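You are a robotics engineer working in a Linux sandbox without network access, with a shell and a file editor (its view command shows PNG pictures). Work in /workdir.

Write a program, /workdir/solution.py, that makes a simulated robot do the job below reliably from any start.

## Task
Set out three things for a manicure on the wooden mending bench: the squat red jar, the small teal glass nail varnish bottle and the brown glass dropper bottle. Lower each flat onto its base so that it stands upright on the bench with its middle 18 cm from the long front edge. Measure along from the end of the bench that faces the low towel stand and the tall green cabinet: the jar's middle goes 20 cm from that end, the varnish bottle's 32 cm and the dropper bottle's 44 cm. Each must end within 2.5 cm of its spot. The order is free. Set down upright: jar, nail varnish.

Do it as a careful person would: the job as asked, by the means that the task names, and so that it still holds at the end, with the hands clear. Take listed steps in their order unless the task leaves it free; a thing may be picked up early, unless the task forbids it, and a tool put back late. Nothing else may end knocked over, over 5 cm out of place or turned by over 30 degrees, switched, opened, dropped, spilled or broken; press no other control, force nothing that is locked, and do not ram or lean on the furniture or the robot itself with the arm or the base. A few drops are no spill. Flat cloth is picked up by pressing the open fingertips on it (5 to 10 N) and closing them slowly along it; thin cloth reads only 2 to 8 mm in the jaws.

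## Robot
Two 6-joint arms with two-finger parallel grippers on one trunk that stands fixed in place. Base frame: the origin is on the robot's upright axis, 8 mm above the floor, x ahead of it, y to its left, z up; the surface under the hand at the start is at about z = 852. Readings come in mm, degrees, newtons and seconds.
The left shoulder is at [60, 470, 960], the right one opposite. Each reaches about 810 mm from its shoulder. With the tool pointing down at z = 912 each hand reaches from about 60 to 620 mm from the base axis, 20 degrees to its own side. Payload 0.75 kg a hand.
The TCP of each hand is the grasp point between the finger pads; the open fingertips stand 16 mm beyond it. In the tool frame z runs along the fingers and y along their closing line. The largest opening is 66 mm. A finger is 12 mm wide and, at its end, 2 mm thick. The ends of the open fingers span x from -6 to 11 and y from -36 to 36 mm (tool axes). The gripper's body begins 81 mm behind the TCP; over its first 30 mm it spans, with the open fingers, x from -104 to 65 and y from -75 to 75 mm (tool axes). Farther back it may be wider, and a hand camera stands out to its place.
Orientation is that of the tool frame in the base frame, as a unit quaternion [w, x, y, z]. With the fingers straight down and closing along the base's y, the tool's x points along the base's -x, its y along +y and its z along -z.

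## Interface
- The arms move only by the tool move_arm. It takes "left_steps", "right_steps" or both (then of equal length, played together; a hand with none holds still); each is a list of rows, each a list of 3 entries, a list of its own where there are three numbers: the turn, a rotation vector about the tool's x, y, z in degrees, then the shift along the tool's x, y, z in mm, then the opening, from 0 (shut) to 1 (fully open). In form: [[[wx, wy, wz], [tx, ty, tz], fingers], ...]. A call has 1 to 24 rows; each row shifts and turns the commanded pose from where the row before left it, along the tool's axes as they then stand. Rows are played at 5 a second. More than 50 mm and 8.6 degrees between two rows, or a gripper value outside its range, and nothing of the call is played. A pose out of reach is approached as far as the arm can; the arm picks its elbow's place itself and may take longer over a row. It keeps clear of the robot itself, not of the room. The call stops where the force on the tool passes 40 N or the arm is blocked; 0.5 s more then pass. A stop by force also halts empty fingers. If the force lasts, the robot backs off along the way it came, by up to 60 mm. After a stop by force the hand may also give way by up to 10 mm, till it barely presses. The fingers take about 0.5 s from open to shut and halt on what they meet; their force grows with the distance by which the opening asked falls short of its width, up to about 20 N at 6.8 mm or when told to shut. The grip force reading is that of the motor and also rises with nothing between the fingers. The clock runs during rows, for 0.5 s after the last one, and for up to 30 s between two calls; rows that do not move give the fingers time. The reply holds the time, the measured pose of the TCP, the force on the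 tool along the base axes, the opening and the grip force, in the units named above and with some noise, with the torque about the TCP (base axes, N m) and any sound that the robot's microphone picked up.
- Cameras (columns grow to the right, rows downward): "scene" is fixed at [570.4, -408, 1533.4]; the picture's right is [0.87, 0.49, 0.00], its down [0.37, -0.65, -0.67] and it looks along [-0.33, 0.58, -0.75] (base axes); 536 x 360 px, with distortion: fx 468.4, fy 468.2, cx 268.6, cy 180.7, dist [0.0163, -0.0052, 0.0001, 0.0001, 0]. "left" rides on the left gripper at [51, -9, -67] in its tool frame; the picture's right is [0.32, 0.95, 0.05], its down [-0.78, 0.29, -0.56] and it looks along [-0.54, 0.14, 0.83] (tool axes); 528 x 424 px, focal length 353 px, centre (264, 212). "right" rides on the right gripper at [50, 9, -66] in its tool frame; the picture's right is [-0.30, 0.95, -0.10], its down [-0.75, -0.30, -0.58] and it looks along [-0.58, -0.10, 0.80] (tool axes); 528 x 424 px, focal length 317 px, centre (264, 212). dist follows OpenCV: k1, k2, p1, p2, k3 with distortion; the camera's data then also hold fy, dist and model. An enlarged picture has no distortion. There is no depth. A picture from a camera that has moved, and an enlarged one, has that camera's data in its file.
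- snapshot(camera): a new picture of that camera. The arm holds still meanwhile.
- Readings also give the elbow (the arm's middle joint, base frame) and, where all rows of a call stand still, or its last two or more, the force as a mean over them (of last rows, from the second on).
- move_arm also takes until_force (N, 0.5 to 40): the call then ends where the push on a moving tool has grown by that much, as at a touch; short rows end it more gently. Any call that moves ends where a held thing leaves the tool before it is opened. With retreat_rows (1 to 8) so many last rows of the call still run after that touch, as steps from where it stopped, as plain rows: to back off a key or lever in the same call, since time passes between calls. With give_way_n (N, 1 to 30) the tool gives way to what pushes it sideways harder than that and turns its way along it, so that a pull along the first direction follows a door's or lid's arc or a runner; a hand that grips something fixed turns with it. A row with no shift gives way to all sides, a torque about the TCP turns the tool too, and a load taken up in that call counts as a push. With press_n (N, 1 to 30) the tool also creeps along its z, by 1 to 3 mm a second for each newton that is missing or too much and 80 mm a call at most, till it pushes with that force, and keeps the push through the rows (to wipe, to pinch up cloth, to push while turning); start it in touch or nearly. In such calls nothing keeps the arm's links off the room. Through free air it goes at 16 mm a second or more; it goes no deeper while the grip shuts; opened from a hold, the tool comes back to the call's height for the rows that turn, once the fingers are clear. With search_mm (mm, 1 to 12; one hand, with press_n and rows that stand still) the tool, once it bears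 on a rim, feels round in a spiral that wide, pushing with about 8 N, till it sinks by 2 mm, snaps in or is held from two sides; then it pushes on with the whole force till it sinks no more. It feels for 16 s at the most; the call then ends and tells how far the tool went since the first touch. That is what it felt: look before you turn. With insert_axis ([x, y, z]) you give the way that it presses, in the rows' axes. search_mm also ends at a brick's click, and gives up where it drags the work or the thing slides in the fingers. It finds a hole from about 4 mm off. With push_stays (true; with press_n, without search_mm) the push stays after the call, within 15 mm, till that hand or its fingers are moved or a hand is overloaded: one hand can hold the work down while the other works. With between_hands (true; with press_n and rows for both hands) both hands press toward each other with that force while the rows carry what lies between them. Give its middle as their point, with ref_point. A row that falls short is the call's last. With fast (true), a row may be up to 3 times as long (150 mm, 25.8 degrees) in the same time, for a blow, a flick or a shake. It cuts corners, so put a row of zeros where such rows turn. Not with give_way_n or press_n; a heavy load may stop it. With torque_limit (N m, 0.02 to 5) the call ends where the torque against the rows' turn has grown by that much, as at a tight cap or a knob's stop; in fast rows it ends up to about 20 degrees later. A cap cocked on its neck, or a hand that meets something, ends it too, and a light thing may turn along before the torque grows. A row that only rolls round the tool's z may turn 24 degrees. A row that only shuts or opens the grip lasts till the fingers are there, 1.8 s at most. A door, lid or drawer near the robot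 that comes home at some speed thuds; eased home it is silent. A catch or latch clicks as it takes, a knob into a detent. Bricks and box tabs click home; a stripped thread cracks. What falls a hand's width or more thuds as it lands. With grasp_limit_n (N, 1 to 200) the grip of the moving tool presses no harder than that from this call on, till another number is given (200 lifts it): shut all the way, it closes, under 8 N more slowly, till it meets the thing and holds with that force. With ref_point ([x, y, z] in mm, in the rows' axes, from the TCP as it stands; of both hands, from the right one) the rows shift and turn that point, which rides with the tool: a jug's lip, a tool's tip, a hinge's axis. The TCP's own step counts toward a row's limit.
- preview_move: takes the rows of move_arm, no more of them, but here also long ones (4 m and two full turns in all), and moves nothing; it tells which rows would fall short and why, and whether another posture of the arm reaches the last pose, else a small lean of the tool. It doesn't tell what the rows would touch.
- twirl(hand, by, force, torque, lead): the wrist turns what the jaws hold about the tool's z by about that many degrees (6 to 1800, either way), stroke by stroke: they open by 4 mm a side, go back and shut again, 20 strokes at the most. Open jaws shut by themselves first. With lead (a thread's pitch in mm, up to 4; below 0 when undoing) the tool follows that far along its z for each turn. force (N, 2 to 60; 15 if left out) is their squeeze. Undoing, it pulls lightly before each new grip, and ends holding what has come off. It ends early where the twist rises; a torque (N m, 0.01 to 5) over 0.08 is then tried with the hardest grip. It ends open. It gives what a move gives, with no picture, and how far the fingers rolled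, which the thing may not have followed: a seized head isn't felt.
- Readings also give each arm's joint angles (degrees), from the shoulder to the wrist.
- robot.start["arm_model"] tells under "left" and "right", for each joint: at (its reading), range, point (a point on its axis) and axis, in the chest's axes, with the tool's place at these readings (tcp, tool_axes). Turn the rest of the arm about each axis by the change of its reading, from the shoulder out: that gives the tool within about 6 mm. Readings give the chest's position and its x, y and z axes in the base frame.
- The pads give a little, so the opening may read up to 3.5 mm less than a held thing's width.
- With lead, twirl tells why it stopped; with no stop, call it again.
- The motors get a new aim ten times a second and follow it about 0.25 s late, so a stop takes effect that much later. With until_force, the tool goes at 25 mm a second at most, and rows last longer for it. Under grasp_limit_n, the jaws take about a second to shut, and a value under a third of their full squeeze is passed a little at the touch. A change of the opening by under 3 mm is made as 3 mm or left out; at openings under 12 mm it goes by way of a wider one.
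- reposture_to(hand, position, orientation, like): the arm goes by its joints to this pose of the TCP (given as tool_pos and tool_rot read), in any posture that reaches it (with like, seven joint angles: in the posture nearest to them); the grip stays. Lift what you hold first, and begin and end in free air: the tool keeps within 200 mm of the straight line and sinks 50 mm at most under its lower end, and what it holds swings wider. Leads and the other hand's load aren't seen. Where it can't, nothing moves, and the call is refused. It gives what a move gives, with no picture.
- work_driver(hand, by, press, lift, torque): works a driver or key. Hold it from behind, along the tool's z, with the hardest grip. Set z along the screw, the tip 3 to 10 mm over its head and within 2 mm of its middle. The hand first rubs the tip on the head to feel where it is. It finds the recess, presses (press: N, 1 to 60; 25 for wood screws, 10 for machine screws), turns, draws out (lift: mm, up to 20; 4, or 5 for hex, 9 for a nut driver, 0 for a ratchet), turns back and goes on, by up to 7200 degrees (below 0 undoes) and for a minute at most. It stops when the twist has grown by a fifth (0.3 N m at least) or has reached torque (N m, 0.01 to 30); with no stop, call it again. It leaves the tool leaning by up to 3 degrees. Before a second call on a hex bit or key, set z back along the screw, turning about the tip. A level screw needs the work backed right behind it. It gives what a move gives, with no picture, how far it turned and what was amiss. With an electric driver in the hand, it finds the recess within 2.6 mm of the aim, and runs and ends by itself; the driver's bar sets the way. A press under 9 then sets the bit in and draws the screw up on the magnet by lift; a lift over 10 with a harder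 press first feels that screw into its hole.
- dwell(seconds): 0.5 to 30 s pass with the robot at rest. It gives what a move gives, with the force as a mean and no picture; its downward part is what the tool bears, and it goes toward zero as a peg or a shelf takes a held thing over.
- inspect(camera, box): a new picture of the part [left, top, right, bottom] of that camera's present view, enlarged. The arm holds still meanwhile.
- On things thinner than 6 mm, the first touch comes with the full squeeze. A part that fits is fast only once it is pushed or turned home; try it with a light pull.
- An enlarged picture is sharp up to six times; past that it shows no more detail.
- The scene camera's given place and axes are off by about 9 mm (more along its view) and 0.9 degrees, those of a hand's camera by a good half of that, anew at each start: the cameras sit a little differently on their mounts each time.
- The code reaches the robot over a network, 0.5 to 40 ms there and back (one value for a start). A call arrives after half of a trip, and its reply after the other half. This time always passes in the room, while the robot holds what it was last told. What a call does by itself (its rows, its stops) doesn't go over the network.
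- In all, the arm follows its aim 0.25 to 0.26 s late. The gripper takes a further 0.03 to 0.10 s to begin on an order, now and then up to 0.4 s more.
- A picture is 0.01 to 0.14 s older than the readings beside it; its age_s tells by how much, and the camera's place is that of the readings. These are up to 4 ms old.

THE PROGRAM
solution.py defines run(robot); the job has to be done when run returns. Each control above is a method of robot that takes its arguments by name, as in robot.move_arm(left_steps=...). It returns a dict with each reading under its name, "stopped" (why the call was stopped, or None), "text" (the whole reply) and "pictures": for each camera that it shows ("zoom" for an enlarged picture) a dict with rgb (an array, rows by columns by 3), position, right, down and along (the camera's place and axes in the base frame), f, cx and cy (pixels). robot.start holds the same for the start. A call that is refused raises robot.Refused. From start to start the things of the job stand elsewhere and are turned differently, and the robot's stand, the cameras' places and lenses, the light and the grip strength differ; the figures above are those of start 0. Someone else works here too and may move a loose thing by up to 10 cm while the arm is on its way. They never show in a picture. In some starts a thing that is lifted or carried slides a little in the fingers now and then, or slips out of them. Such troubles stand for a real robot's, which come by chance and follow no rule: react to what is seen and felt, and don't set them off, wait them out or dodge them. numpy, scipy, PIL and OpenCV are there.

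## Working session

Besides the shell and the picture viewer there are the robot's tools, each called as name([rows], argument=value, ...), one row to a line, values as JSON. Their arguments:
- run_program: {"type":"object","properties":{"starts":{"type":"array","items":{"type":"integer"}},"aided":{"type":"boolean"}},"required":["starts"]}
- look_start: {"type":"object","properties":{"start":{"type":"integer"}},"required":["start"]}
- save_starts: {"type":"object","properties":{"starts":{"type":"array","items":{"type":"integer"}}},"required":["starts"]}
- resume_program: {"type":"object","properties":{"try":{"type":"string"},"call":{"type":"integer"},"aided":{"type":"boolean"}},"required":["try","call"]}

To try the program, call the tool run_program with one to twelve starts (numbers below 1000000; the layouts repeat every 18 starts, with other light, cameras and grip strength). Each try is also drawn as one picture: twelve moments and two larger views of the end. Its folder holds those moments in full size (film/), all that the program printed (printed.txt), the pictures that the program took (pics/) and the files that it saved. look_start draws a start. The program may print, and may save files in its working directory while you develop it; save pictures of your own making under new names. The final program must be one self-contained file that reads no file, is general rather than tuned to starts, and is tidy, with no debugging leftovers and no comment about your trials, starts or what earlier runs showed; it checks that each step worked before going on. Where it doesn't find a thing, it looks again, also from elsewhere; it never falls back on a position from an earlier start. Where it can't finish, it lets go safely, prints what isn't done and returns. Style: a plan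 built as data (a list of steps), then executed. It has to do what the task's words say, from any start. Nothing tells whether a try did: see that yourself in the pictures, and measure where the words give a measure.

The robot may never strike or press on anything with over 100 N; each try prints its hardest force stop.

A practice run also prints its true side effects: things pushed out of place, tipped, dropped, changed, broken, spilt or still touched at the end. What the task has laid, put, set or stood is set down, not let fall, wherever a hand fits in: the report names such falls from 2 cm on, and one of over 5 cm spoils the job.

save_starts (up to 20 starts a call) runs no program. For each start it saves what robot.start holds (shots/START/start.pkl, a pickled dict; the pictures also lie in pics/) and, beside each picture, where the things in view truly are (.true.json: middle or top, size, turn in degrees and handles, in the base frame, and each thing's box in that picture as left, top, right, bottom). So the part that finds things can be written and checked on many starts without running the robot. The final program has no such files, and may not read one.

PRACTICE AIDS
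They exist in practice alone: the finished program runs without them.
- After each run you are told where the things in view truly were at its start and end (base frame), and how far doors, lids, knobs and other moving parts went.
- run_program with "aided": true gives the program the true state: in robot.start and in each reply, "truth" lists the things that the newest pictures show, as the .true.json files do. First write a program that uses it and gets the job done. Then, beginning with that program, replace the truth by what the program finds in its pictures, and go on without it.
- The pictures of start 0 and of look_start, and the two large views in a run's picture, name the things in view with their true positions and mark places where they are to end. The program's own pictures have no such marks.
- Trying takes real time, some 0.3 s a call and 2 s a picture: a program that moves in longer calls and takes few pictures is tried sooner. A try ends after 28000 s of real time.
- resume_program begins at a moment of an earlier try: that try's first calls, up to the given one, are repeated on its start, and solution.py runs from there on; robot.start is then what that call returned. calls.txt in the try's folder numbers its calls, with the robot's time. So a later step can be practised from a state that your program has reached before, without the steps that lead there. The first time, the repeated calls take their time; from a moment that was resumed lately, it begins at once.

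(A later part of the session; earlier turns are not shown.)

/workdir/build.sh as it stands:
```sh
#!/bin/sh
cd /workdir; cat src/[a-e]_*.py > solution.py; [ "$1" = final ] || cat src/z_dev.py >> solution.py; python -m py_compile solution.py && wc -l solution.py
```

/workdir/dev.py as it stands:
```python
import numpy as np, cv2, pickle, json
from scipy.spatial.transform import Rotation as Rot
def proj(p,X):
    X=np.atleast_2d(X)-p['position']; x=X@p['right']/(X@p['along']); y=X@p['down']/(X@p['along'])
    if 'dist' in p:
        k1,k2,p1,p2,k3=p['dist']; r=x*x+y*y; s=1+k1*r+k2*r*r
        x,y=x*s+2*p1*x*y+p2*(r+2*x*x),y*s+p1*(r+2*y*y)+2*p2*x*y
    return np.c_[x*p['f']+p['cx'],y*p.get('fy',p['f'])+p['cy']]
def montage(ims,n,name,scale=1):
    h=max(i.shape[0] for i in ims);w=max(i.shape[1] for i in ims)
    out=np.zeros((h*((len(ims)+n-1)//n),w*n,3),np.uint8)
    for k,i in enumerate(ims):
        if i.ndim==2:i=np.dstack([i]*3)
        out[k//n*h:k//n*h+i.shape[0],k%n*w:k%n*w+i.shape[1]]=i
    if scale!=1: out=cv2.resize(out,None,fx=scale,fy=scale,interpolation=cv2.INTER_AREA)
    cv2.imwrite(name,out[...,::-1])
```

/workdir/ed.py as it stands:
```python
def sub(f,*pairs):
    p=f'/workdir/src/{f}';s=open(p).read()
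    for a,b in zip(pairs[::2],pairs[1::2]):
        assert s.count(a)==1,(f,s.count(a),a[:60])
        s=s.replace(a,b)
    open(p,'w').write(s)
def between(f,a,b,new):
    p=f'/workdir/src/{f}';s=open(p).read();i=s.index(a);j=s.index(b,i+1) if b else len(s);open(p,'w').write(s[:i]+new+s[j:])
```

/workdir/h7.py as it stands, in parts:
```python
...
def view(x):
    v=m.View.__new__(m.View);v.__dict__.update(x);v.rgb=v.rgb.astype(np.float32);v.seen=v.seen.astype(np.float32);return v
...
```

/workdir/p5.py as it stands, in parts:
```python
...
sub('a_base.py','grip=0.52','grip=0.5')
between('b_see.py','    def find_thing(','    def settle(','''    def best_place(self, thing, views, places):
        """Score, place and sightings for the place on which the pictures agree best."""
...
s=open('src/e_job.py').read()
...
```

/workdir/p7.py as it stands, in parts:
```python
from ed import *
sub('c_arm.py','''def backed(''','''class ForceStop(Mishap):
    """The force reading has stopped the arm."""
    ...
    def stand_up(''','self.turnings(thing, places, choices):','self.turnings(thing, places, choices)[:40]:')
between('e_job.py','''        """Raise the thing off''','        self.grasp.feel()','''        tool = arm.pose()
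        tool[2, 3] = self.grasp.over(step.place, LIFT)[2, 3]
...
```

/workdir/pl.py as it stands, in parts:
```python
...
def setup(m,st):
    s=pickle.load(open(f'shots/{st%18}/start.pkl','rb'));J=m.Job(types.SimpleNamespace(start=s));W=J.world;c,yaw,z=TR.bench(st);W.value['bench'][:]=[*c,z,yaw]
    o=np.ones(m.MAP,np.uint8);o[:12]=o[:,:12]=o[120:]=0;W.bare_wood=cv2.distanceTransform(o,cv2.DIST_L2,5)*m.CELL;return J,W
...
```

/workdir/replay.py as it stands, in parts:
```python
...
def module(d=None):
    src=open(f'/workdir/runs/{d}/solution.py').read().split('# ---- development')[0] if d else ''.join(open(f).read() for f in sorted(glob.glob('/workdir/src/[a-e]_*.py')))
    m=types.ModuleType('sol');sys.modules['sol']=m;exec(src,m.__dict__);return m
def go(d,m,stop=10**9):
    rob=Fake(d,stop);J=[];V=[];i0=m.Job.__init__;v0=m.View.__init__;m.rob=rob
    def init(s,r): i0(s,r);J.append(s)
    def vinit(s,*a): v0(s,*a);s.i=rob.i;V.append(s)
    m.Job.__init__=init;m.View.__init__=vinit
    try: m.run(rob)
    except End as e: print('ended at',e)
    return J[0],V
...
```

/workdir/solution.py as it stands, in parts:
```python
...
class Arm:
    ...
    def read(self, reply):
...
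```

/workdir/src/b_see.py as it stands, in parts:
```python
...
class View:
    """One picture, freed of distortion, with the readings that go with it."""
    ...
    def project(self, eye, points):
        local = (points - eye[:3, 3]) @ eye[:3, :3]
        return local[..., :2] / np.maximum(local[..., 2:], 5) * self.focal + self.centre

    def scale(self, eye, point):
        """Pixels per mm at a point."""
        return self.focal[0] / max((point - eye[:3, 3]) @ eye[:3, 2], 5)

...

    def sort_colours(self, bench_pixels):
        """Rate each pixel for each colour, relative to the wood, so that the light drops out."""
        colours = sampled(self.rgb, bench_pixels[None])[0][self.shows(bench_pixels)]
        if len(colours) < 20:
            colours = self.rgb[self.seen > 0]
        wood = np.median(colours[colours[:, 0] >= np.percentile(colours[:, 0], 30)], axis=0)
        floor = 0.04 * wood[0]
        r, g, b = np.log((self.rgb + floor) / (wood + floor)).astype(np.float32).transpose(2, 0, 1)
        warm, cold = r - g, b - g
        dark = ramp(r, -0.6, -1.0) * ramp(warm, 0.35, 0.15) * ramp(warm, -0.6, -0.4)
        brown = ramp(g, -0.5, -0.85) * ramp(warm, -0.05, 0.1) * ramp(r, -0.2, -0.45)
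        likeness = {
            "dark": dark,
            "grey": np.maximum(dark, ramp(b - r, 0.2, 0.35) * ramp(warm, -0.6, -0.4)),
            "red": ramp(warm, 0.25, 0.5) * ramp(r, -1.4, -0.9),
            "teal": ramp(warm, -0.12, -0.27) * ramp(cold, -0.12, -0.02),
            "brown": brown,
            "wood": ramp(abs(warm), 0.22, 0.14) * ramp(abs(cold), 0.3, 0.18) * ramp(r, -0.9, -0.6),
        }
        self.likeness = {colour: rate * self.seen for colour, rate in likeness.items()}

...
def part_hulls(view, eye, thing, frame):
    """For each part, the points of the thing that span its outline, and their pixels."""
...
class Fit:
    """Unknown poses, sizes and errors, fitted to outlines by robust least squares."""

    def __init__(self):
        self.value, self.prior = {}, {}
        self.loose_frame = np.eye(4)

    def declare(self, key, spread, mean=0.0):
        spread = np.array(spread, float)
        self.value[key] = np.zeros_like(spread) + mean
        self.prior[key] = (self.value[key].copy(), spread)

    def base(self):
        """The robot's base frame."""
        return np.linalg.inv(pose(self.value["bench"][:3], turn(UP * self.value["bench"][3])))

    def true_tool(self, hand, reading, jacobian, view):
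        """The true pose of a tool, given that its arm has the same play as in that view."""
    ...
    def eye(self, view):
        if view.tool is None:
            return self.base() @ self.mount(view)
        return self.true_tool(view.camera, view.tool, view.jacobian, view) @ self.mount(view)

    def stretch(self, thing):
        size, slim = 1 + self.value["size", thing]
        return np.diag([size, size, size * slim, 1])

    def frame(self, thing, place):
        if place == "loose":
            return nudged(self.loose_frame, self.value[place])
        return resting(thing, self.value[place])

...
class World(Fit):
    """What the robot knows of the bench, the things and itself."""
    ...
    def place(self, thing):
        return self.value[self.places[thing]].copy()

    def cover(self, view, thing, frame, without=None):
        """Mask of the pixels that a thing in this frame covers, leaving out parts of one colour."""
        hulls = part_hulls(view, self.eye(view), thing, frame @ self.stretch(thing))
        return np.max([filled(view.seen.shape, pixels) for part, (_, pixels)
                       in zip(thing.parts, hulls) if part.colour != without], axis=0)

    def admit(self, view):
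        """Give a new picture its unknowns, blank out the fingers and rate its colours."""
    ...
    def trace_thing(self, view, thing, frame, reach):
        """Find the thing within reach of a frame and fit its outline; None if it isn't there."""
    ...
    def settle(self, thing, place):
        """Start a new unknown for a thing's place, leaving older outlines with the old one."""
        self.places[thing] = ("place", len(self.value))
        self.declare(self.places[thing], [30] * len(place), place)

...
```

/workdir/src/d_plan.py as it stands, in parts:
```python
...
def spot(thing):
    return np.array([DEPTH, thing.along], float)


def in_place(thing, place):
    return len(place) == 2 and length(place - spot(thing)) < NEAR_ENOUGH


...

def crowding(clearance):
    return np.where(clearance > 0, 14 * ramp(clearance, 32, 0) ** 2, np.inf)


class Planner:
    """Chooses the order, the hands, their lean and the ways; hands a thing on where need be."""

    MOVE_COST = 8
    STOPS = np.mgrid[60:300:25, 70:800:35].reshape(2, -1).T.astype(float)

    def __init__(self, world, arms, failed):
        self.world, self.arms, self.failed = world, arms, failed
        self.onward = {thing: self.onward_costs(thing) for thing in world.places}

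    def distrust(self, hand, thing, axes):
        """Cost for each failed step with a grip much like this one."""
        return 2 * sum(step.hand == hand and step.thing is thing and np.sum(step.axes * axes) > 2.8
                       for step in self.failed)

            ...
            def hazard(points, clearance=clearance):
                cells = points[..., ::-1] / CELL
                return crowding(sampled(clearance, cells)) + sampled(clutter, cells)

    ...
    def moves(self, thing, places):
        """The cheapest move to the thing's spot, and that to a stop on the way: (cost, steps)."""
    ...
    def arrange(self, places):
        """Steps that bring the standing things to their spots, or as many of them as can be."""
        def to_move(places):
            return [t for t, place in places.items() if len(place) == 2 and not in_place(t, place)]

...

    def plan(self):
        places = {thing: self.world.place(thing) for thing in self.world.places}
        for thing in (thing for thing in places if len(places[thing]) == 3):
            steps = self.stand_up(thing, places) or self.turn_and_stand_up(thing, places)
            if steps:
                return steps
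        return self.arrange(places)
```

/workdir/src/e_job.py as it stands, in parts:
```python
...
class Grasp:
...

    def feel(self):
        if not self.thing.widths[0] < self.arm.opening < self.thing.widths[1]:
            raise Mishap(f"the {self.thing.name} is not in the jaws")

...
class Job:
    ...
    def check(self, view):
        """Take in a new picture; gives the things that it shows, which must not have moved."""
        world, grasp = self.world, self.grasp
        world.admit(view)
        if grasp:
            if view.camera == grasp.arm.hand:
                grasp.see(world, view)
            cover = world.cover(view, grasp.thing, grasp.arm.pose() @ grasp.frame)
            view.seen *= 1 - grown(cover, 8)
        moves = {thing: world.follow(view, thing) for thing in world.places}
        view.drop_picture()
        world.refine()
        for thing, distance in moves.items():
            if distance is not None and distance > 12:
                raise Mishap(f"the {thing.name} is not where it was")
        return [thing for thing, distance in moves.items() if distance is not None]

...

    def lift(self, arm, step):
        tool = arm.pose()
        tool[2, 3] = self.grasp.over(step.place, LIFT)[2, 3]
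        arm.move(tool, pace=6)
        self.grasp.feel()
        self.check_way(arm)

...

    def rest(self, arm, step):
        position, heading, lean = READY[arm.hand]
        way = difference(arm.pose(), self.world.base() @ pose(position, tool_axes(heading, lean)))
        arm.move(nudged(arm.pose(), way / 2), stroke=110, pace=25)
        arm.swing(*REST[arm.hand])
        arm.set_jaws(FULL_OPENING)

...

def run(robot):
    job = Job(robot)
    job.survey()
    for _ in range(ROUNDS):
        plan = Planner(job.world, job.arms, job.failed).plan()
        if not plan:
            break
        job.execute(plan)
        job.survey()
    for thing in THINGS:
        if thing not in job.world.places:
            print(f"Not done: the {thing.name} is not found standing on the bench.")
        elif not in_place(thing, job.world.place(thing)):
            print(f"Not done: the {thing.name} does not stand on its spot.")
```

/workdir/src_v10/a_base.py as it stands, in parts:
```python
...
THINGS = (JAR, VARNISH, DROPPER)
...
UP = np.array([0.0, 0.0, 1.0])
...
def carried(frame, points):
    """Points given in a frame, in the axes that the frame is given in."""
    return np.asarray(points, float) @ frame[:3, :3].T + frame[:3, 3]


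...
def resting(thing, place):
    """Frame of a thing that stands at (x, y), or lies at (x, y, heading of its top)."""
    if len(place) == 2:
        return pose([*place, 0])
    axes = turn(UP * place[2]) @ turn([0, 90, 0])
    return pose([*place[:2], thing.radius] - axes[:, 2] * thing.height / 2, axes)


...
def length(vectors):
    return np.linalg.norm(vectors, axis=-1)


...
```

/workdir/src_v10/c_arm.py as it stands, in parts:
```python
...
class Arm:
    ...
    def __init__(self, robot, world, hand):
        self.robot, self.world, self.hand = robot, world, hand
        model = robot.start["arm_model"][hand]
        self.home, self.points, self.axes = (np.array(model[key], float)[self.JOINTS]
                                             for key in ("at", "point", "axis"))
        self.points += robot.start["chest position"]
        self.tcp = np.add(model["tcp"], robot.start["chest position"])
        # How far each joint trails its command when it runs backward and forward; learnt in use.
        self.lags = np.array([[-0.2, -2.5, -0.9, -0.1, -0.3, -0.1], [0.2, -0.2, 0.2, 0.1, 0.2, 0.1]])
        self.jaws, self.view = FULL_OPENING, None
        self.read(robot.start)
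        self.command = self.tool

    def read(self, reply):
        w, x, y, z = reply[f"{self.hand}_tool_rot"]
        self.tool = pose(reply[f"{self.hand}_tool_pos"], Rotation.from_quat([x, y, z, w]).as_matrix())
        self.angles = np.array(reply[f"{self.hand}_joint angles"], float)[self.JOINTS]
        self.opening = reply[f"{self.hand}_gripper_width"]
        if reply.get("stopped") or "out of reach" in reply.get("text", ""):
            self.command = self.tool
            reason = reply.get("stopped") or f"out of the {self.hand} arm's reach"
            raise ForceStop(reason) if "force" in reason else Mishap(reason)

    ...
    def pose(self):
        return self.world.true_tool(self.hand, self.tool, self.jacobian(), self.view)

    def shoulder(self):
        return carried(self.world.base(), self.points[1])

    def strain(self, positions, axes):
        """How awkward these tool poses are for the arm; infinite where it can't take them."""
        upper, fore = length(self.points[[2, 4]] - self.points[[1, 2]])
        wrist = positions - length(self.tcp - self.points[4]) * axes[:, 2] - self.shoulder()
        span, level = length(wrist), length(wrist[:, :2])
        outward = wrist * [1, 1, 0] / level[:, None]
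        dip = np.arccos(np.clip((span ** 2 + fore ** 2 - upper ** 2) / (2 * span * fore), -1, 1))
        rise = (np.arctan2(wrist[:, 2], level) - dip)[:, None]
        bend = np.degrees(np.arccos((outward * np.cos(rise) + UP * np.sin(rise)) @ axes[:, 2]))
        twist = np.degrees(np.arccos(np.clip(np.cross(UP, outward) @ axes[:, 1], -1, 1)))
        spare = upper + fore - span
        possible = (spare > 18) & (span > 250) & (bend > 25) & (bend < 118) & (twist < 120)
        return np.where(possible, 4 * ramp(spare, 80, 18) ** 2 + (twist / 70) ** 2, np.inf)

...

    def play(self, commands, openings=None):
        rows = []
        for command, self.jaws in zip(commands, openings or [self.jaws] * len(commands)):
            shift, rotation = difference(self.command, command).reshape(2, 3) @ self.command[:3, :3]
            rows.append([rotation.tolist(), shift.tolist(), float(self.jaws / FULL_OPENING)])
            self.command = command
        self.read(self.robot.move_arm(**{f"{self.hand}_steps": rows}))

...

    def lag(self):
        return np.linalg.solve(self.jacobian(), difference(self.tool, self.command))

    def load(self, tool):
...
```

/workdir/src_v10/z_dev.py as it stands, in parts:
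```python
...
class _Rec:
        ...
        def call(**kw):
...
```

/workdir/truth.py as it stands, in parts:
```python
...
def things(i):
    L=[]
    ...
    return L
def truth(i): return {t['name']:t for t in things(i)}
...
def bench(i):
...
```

View /workdir/pics/a.png

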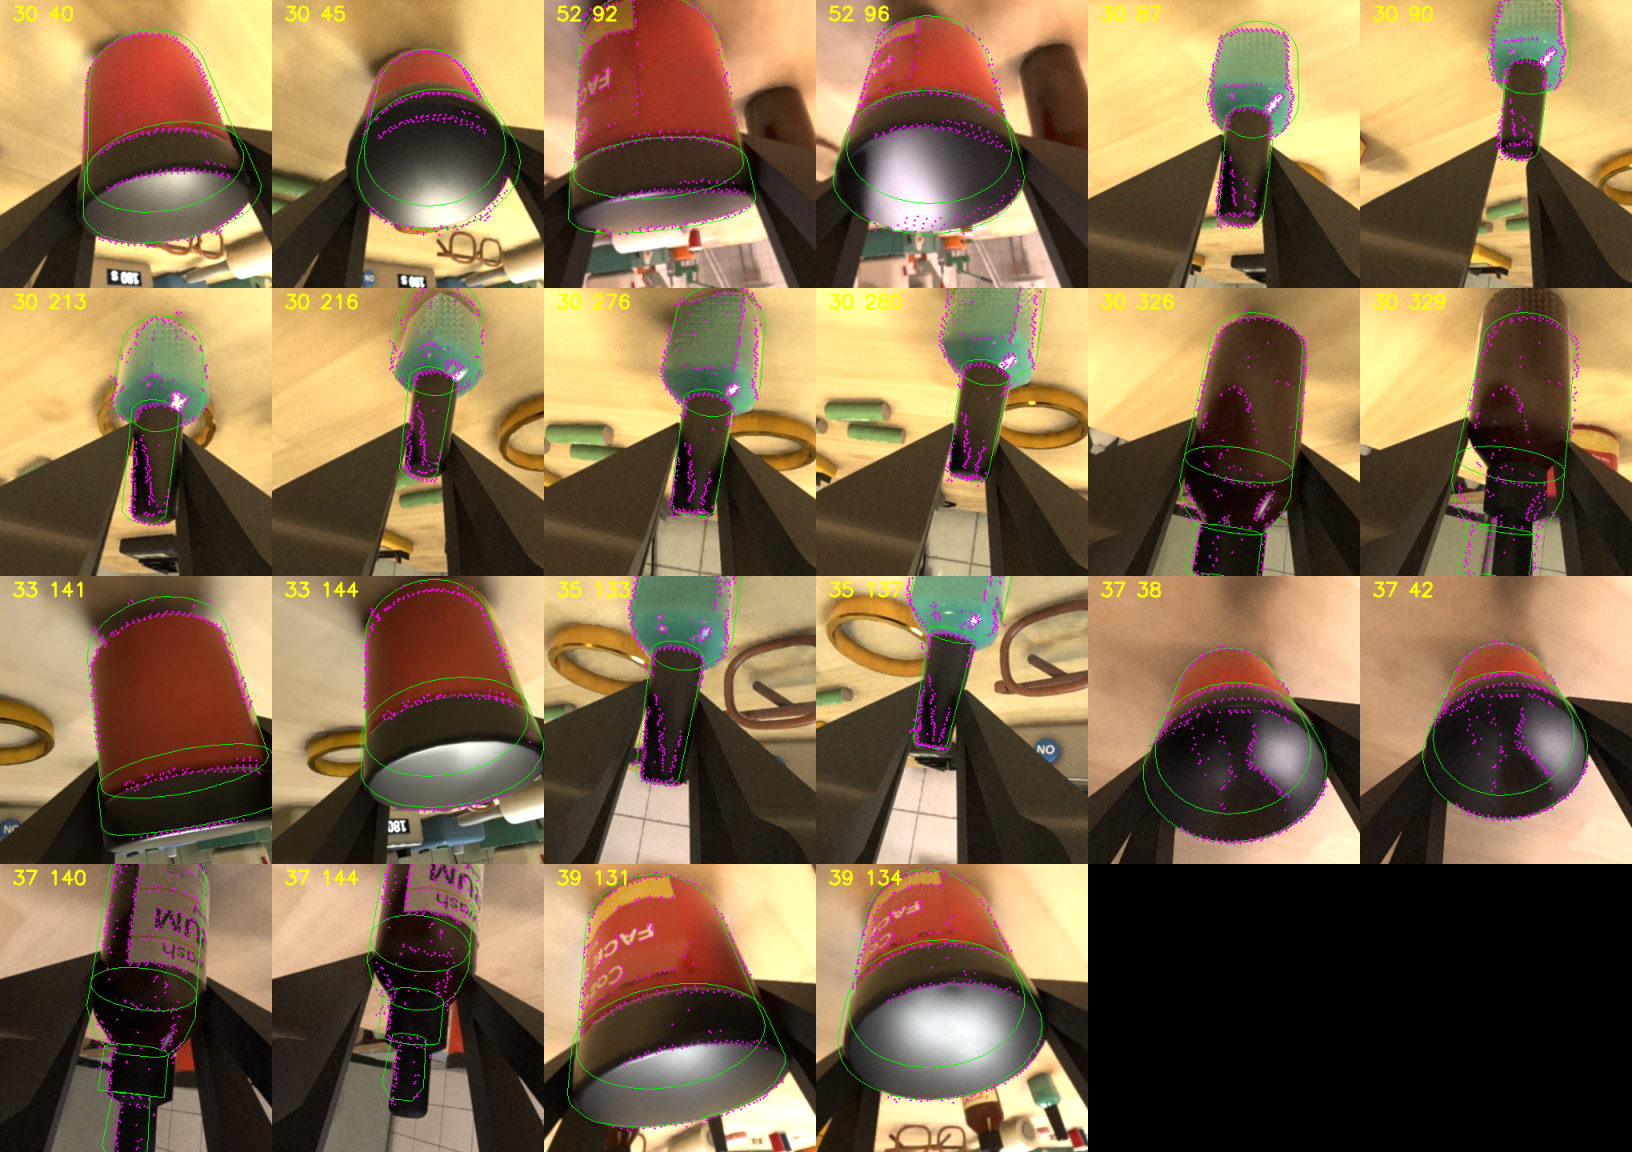

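```bash
cd /workdir && cat > f2.py <<'E'
from replay import *
d=sys.argv[1];I=int(sys.argv[2]);m=module(d);f0=m.World.follow;ims=[]
def follow(W,v,t):
    if m.rob.i==I:
        fr=m.resting(t,W.place(t));s=W.trace_thing(v,t,fr,30);cv=W.cover(v,t,fr,'label')>0
        im=np.clip(v.rgb*1.3,0,255).astype(np.uint8).copy();ys,xs=np.nonzero(cv)
        if len(xs):
            im=cv2.resize(im,None,fx=4,fy=4)
            for _,px in m.part_hulls(v,W.eye(v),t,fr@W.stretch(t)): cv2.polylines(im,[(px*4+1.5).round().astype(np.int32)],True,(0,255,0),1)
            r=max(50,np.ptp(ys));ims.append(cv2.resize(cv2.getRectSubPix(im,(8*int(r),)*2,(xs.mean()*4,ys.mean()*4)),(300,300)))
            print(t.name,s and (s.score,s.shift),'scale',v.scale(W.eye(v),fr[:3,3]),'wood',v.likeness['wood'][cv].mean(),v.seen[cv].mean())
    r=f0(W,v,t)
    if m.rob.i==I: print('->',r)
    return r
m.World.follow=follow;go(d,m,I+1);montage(ims,3,'pics/a.png')
E
python f2.py 019_start33 78
```

```text
approach: the jar is not where it was
nail varnish None scale 0.35603346309272926 wood 0.7082097 1.0
-> inf
dropper bottle (np.float64(0.6552149998968926), array([ 1.2, -1.3,  0. ])) scale 0.44557785407215267 wood 0.22329934 1.0
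-> 0
lift: the nail varnish is not where it was
ended at 79
```

View /workdir/pics/a.png

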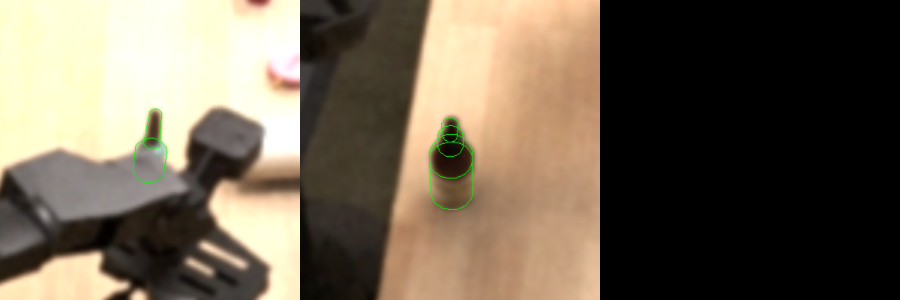

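```bash
cd /workdir && python - <<'E'
from ed import sub
sub('b_see.py','''    def sort_colours(self''','''    def blank_out(self, eye, points, radius):
        for point in points:
            pixel = self.project(eye, point).astype(int).tolist()
            cv2.circle(self.seen, pixel, int(radius * self.scale(eye, point)), 0, cv2.FILLED)

    def sort_colours(self''')
sub('c_arm.py','''        self.opening = reply[f"{self.hand}_gripper_width"]
''','''        self.opening, self.elbow = reply[f"{self.hand}_gripper_width"], reply[f"{self.hand}_elbow"]
''','''    def strain(self''','''    def links(self):
        """Points all along the arm, from the shoulder to the gripper's body."""
        wrist, body = carried(self.pose(), np.outer([-length(self.tcp - self.points[4]), -90], UP))
        joints = [self.shoulder(), carried(self.world.base(), self.elbow), wrist, body]
        return np.linspace(joints[:-1], joints[1:], 8).reshape(-1, 3)

    def strain(self''')
sub('e_job.py','''        world, grasp = self.world, self.grasp
        world.admit(view)
''','''        world, grasp = self.world, self.grasp
        for arm in (arm for hand, arm in self.arms.items() if hand != view.camera):
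            view.blank_out(world.eye(view), arm.links(), 45)
        world.admit(view)
''')
E
./build.sh; cat > f3.py <<'E'
from replay import *
m=module();f0=m.World.admit;ims=[]
def ad(W,v):
    f0(W,v)
    if m.rob.i in (40,41,42): ims.append(np.clip(v.rgb*1.2+(1-v.seen[...,None])*[0,0,90],0,255).astype(np.uint8))
m.World.admit=ad;go('019_start24',m,43);montage(ims,3,'pics/a.png',.7)
E
python ph.py 019_start24; python f3.py
```

```text
1392 solution.py
1 survey; 20 approach; 35 grip; 56 let_go; 67 approach; 84 grip; 111 let_go; 121 approach; 139 grip; 158 let_go; 169 approach; 184 grip; 205 let_go; 216 approach; 232 grip; 252 let_go; 262 survey; 
ended at 43
```

View /workdir/pics/a.png

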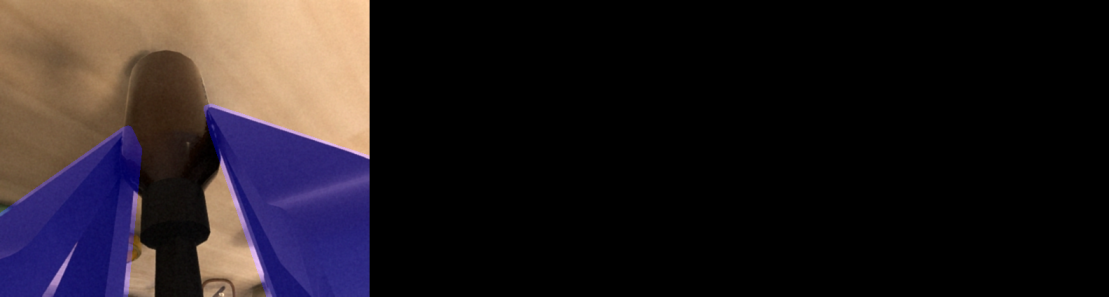

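```bash
cd /workdir && sed -i 's/(40,41,42)/(38,39)/; s/montage(ims,3/montage(ims,2/' f3.py && python f3.py
```

```text
ended at 43
```

View /workdir/pics/a.png

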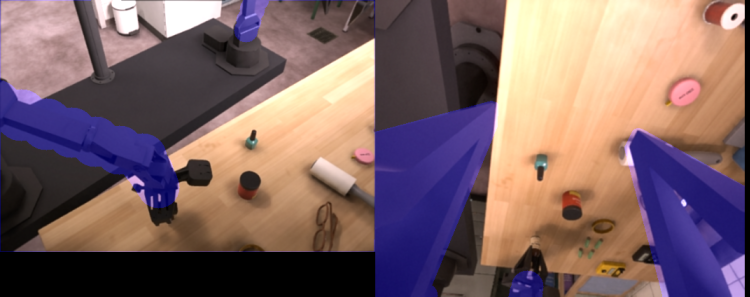

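```bash
cd /workdir && python - <<'E'
from ed import sub
sub('c_arm.py','''        """Points all along the arm, from the shoulder to the gripper's body."""
        wrist, body = carried(self.pose(), np.outer([-length(self.tcp - self.points[4]), -90], UP))
        joints = [self.shoulder(), carried(self.world.base(), self.elbow), wrist, body]
        return np.linspace(joints[:-1], joints[1:], 8).reshape(-1, 3)
''','''        """Points all along the arm: from the shoulder by elbow, wrist and jaws to the camera."""
        hand = carried(self.pose(), [[0, 0, -self.hand_length], [0, 0, -50], [80, 0, -90]])
        corners = [self.shoulder(), carried(self.world.base(), self.elbow), *hand]
        return np.linspace(corners[:-1], corners[1:], 8).reshape(-1, 3)
''','positions - length(self.tcp - self.points[4]) * axes','positions - self.hand_length * axes',
'''robot.start["chest position"])
''','''robot.start["chest position"])
        self.hand_length = length(self.tcp - self.points[4])
''')
E
./build.sh; cat pl.py; cat truth.py | head -30; ls shots | wc -l
```

```text
1393 solution.py
from replay import *
import pickle,time
def setup(m,st):
    s=pickle.load(open(f'shots/{st%18}/start.pkl','rb'));J=m.Job(types.SimpleNamespace(start=s));W=J.world;c,yaw,z=TR.bench(st);W.value['bench'][:]=[*c,z,yaw]
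    o=np.ones(m.MAP,np.uint8);o[:12]=o[:,:12]=o[120:]=0;W.bare_wood=cv2.distanceTransform(o,cv2.DIST_L2,5)*m.CELL;return J,W
if __name__=='__main__':
  m=module()
  for st in(30,5):
    J,W=setup(m,st);P=m.Planner(W,J.arms,[])
    for p in[(215,407),(180,200),(180,320),(100,320),(100,550),(200,560)]:
        t0=time.time();print(st,p,*['%s%-2.0f'%(r[0][1][0].hand[0],r[0][0]) if (r:=P.rightings(m.VARNISH,{m.VARNISH:np.array([*p,h],float)})) else ' . ' for h in range(-180,180,20)],'%.1f'%((time.time()-t0)/18))
import json,pickle,numpy as np,glob
NAMES={'jar':'face scrub jar','varnish':'nail varnish','dropper':'dropper bottle'}
def things(i):
    L=[]
    for c in ['scene','left','right']:
        for t in json.load(open(f'/workdir/shots/{i}/pics/000_{c}.true.json'))['things']:
            if not any(t['name']==o['name'] and t.get('centre')==o.get('centre') for o in L): L.append(t)
    return L
def truth(i): return {t['name']:t for t in things(i)}
def axes(yaw):
    a=np.radians(yaw); return np.array([-np.sin(a),np.cos(a)]),np.array([np.cos(a),np.sin(a)])
def bench0(i):
    T=truth(i); b=T.get('mending bench'); z=T['dropper bottle']['foot_top_z'][0]+.5
    if b:
        yaw=b['yaw']+90;u,n=axes(yaw); return np.array(b['top'][:2])-u*1150-n*300,yaw,z
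    if 'lint roller' not in T:
        l=T['folded glasses']; yaw=l['yaw']+85;u,n=axes(yaw); return np.array(l['centre'][:2])-u*530-n*361,yaw,z
    l=T['lint roller']; yaw=(l['yaw']+170+180)%360-180;u,n=axes(yaw)
    return np.array(l['centre'][:2])-u*690-n*380,yaw,z
FIX={'folded glasses':[(530,360)],'lint roller':[(690,380)],'mending bench':[(1150,300)],'battery':[(270,340),(195,340),(270,380),(195,380)]}
def bench(i):
    i%=18;c,yaw,z=bench0(i);u,n=axes(yaw);A=[];B=[]
    for t in things(i)+([dict(name='folded glasses',centre=[761,103]),dict(name='lint roller',centre=[710,250])] if i==5 else []):
        if t['name'] in FIX:
            p=np.array((t.get('centre') or t['top'])[:2]);d=np.array([(p-c)@u,(p-c)@n])
            for f in FIX[t['name']]:
                if np.linalg.norm(d-f)<14: A.append(f[1]+1j*f[0]);B.append(p[0]+1j*p[1])
    if len(A)<2: return c,yaw,z
    A=np.array(A);B=np.array(B);r=((B-B.mean())*np.conj(A-A.mean())).sum();r/=abs(r);o=B.mean()-r*A.mean()
    return np.array([o.real,o.imag]),round(np.degrees(np.angle(r)),2),z
18
```

```bash
cd /workdir && cat > pl3.py <<'E'
from pl import *
m=module();rng=np.random.default_rng(int(sys.argv[1]));out=[]
for st in range(18):
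    J,W=setup(m,st);T=TR.truth(st)
    base={t:ana.inb(st,T[n]['centre'])[:2] for t,n in zip(m.THINGS,TR.NAMES.values()) if n in T}
    if len(base)<3: continue
    for t in base: W.settle(t,base[t])
    P=m.Planner(W,J.arms,[])
    for k in range(int(sys.argv[2])):
        while 1:
            t=m.THINGS[rng.integers(3)];a=rng.uniform(0,6.28);p=base[t]+rng.uniform(40,100)*np.array([np.cos(a),np.sin(a)])
            gap=min(m.length(p-base[o])-t.radius-o.radius for o in base if o is not t)
            if gap>8 and t.radius+5<p[0]<330: break
        pl={**base,t:p};t0=time.time();S=P.arrange(pl);e=dict(pl)
        for s in S:
            if s.action=='lower': e[s.thing]=s.place
        ok=all(m.in_place(t,e[t]) for t in e);out.append((ok,sum(s.action=='grip' for s in S),time.time()-t0))
        if not ok: print('FAIL',st,{t.name[0]:p.round() for t,p in pl.items()},round(gap),[t.name for t in e if not m.in_place(t,e[t])],flush=True)
o=np.array(out);print(len(o),o[:,0].sum(),np.bincount(o[:,1].astype(int)),o[:,2].mean(),o[:,2].max())
E
(OMP_NUM_THREADS=1 timeout 560 python pl3.py 1 5 > o1 & OMP_NUM_THREADS=1 timeout 560 python pl3.py 2 5 > o2; wait); cat o1 o2
```

```text
FAIL 4 {'j': array([116., 244.]), 'n': array([216., 469.]), 'd': array([174., 130.])} 85 ['dropper bottle']
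90 89.0 [ 0  0  1 54 27  8] 3.109633199373881 18.97020435333252
90 90.0 [ 0  0  0 57 28  5] 3.2370796044667562 10.927968263626099
```

```bash
cd /workdir && cat > pl4.py <<'E'
from pl import *
m=module();J,W=setup(m,4);print(TR.bench(4),J.arms['right'].shoulder(),J.arms['left'].shoulder())
pl=dict(zip(m.THINGS,np.array([[116,244],[216,469],[174,130.]])))
for t in pl: W.settle(t,pl[t])
P=m.Planner(W,J.arms,[]);m0=P.moves;n=[0]
def mv(t,p):
    r=list(m0(t,p));n[0]+=1
    if n[0]<25: print([tuple(x.round().astype(int).tolist()) for x in p.values()],t.name[0],[(round(c),s[0].hand[0],s[-1].place.astype(int).tolist()) for c,s in r])
    return r
P.moves=mv;S=P.arrange(pl);print([(s.thing.name,s.hand,s.place) for s in S if s.action=='lower'])
E
python pl4.py
```

```text
(array([ 221.4, -393.8]), np.float64(0.22), 858.5) [-161.5  -75.5  101.6] [-157.9  864.5  101.6]
[(116, 244), (216, 469), (174, 130)] j [(1, 'r', [180, 200]), (1, 'r', [85, 175])]
[(116, 244), (216, 469), (174, 130)] n [(3, 'l', [180, 320]), (2, 'l', [135, 350])]
[(116, 244), (216, 469), (174, 130)] d [(10, 'r', [180, 440]), (11, 'r', [260, 385])]
[(180, 200), (216, 469), (174, 130)] n [(3, 'l', [180, 320]), (2, 'l', [135, 350])]
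[(180, 200), (216, 469), (174, 130)] d [(16, 'r', [180, 440]), (22, 'r', [60, 175])]
[(180, 200), (180, 320), (174, 130)] d [(35, 'r', [180, 440]), (22, 'r', [60, 175])]
[(116, 244), (180, 320), (174, 130)] j [(1, 'r', [180, 200]), (1, 'r', [85, 175])]
[(116, 244), (180, 320), (174, 130)] d [(27, 'r', [180, 440]), (15, 'r', [285, 350])]
[(180, 200), (180, 320), (174, 130)] d [(35, 'r', [180, 440]), (22, 'r', [60, 175])]
[(180, 200), (216, 469), (180, 440)] n [(30, 'l', [60, 525])]
[(116, 244), (216, 469), (180, 440)] j [(0, 'r', [180, 200]), (1, 'r', [135, 175])]
[(116, 244), (216, 469), (180, 440)] n [(30, 'l', [60, 525])]
[(180, 200), (216, 469), (180, 440)] n [(30, 'l', [60, 525])]
[(180, 200), (135, 350), (174, 130)] n [(0, 'r', [180, 320]), (1, 'r', [85, 350])]
[(180, 200), (135, 350), (174, 130)] d [(52, 'r', [180, 440]), (22, 'r', [60, 175])]
[(180, 200), (180, 320), (174, 130)] d [(35, 'r', [180, 440]), (22, 'r', [60, 175])]
[(85, 175), (180, 320), (174, 130)] j [(1, 'r', [180, 200]), (1, 'r', [135, 245])]
[(85, 175), (180, 320), (174, 130)] d [(27, 'r', [180, 440]), (6, 'r', [110, 350])]
[(180, 200), (180, 320), (174, 130)] d [(35, 'r', [180, 440]), (22, 'r', [60, 175])]
[(85, 175), (216, 469), (174, 130)] j [(1, 'r', [180, 200]), (1, 'r', [135, 245])]
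[(85, 175), (216, 469), (174, 130)] n [(3, 'l', [180, 320]), (2, 'l', [135, 350])]
[(85, 175), (216, 469), (174, 130)] d [(12, 'r', [180, 440]), (5, 'r', [135, 385])]
[(180, 200), (216, 469), (174, 130)] n [(3, 'l', [180, 320]), (2, 'l', [135, 350])]
[(180, 200), (216, 469), (174, 130)] d [(16, 'r', [180, 440]), (22, 'r', [60, 175])]
[('jar', 'right', array([180., 200.])), ('nail varnish', 'left', array([180., 320.]))]
```

```bash
cd /workdir && python - <<'E'
from ed import sub,between
between('d_plan.py','        queue, best = [(0.0','    def turnings','''        queue, opened = [(0.0, places, [])], []
        while queue and to_move(queue[0][1]) and len(opened) < 50:
            opened.append(queue.pop(0))
            spent, places, steps = opened[-1]
            for thing in to_move(places):
                for cost, more in self.moves(thing, places):
                    after = {**places, thing: more[-1].place}
                    queue.append((spent + cost + self.MOVE_COST, after, steps + more))
            queue.sort(key=lambda state: state[0] + 2 * self.MOVE_COST * len(to_move(state[1])))
        return min(opened + queue, key=lambda state: (len(to_move(state[1])), state[0]))[2]

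''')
E
python pl4.py | tail -1; ./build.sh final; awk 'length>100{print FILENAME":"FNR": "$0}' src/[a-e]_*.py; python - <<'E'
import ast,re,collections
s=open('solution.py').read();w=collections.Counter(re.findall(r'[A-Za-z_]\w*',s));T=ast.parse(s);N=set()
for n in ast.walk(T):
    if isinstance(n,(ast.FunctionDef,ast.ClassDef)): N.add(n.name)
    if isinstance(n,ast.Name) and isinstance(n.ctx,ast.Store): N.add(n.id)
    if isinstance(n,ast.Attribute) and isinstance(n.ctx,ast.Store): N.add(n.attr)
print([n for n in N if w[n]<2])
for f in ast.walk(T):
    if isinstance(f,ast.FunctionDef):
        st={n.id for n in ast.walk(f) if isinstance(n,ast.Name) and isinstance(n.ctx,ast.Store)}|{a.arg for a in f.args.args};ld={n.id for n in ast.walk(f) if isinstance(n,ast.Name) and isinstance(n.ctx,ast.Load)}
        if st-ld-{'_','self'}: print(f.name,st-ld)
print([ (i+1) for i,l in enumerate(s.split('\n')) if l.startswith('# ----')]); print(re.findall(r'[^\n]*\n+# -----+ [a-z ]+',s))
E
```

```text
[('nail varnish', 'left', array([180., 320.])), ('dropper bottle', 'right', array([180., 440.])), ('jar', 'right', array([180., 200.]))]
1365 solution.py
src/c_arm.py:39:         self.lags = np.array([[-0.2, -2.5, -0.9, -0.1, -0.3, -0.1], [0.2, -0.2, 0.2, 0.1, 0.2, 0.1]])
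src/c_arm.py:46:         self.tool = pose(reply[f"{self.hand}_tool_pos"], Rotation.from_quat([x, y, z, w]).as_matrix())
src/c_arm.py:55:         """How the tool shifts and turns for a degree of each joint, with the joints turned further."""
src/c_arm.py:171:         self.view = View(self.hand, self.robot.snapshot(camera=self.hand)["pictures"][self.hand], self)
src/d_plan.py:131:                 return (0.25 + hazard(np.linspace(place, stops, 30)).mean(axis=0)) * (length(stops - place) + 1) / 50
src/d_plan.py:159:         """What it costs to bring the thing from each stop to its spot, with the others in theirs."""
['run']
rest {'step'}
[21, 69, 129, 360, 720, 893, 1123]
['from scipy.spatial.transform import Rotation\n\n\n# ---------------------------------------------------------------- the job', 'HANDS = ("left", "right")\n\n\n# ---------------------------------------------------------------- geometry', '    return np.clip((values - zero) / (one - zero), 0, 1)\n\n\n# ---------------------------------------------------------------- pictures', '    return pose(shifts[j], turn([0, pivots[i], 0]))\n\n\n# ---------------------------------------------------------------- the fit', '        self.bare_wood = cv2.distanceTransform(np.uint8(other < 0.3), cv2.DIST_L2, 5) * CELL\n\n# ---------------------------------------------------------------- the arms', '        return self.view\n\n\n# ---------------------------------------------------------------- the plan', '        return self.arrange(places)\n\n# ---------------------------------------------------------------- doing it']
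```

```bash
cd /workdir && python - <<'E'
from ed import sub,between
sub('c_arm.py','''-0.3, -0.1], [0.2, -0.2''','''-0.3, -0.1],
                              [0.2, -0.2''',
'''        self.tool = pose(reply[f"{self.hand}_tool_pos"], Rotation.from_quat([x, y, z, w]).as_matrix())
''','''        axes = Rotation.from_quat([x, y, z, w]).as_matrix()
        self.tool = pose(reply[f"{self.hand}_tool_pos"], axes)
''','''for a degree of each joint, with the joints turned further."""''','''per degree of each joint, if these are turned further."""''',
'''        self.view = View(self.hand, self.robot.snapshot(camera=self.hand)["pictures"][self.hand], self)
''','''        picture = self.robot.snapshot(camera=self.hand)["pictures"][self.hand]
        self.view = View(self.hand, picture, self)
''','''    def read(self, reply):
''','''    def read(self, reply):
        """Take in a reply's readings; a call that was cut short is a mishap."""
''','''    def play(self, commands, openings=None):
''','''    def play(self, commands, openings=None):
        """Send commanded poses as the rows of one call."""
''','''    def lag(self):
''','''    def lag(self):
        """How far each joint now trails its command."""
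''')
sub('d_plan.py','''                return (0.25 + hazard(np.linspace(place, stops, 30)).mean(axis=0)) * (length(stops - place) + 1) / 50
''','''                risk = hazard(np.linspace(place, stops, 30)).mean(axis=0)
                return (0.25 + risk) * (length(stops - place) + 1) / 50
''','''What it costs to bring the thing from each stop to its spot, with the others in theirs.''','''Cost of bringing the thing from each stop to its spot, with the others on theirs.''',
'''def crowding(clearance):
''','''def crowding(clearance):
    """Cost of coming this close to another thing."""
''','''    MOVE_COST = 8
    STOPS = np.mgrid[60:300:25, 70:800:35].reshape(2, -1).T.astype(float)
''','''    MOVE_COST = 8
    # Places where a way may bend, or a thing be left for the other hand.
    STOPS = np.mgrid[60:300:25, 70:800:35].reshape(2, -1).T.astype(float)
''','''    def plan(self):
''','''    def plan(self):
        """The steps to take next: right what lies, or else arrange what stands."""
''')
sub('b_see.py','''    """Unknown poses, sizes and errors, fitted to outlines by robust least squares."""
''','''    """Unknown poses, sizes and errors, fitted to outlines by robust least squares.

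    bench          the corner of its top and its turn, in the base frame
    mount, swell   how a camera sits off its given pose, and how its blur shifts edges
    joints, offset an arm's steady errors, in its joints and at its tool
    play           its further error in one picture
    size, place    of a thing; "loose" is its free pose while one picture is traced
    """
''','''    def frame(self, thing, place):
''','''    def frame(self, thing, place):
        """A thing's frame, given the key of its place."""
''')
sub('e_job.py','''    def feel(self):
''','''    def feel(self):
        """The jaws have to stand as wide as the thing is."""
''','''    def lift(self, arm, step):
''','''    def lift(self, arm, step):
        """Raise the thing just clear of the bench."""
''','''    def rest(self, arm, step):
''','''    def rest(self, arm, _step):
        """Take the hand away from the things."""
''','''def run(robot):
''','''def run(robot):
    """Look, plan and do, till a last look shows everything on its spot."""
''')
import glob
for f in sorted(glob.glob('src/[a-e]_*.py')):
    s=open(f).read().strip('\n')+'\n';open(f,'w').write(s if 'a_base' in f else '\n\n'+s)
E
./build.sh; awk 'length>100{print FILENAME":"FNR": "$0}' src/[a-e]_*.py
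```

```text
1414 solution.py
```

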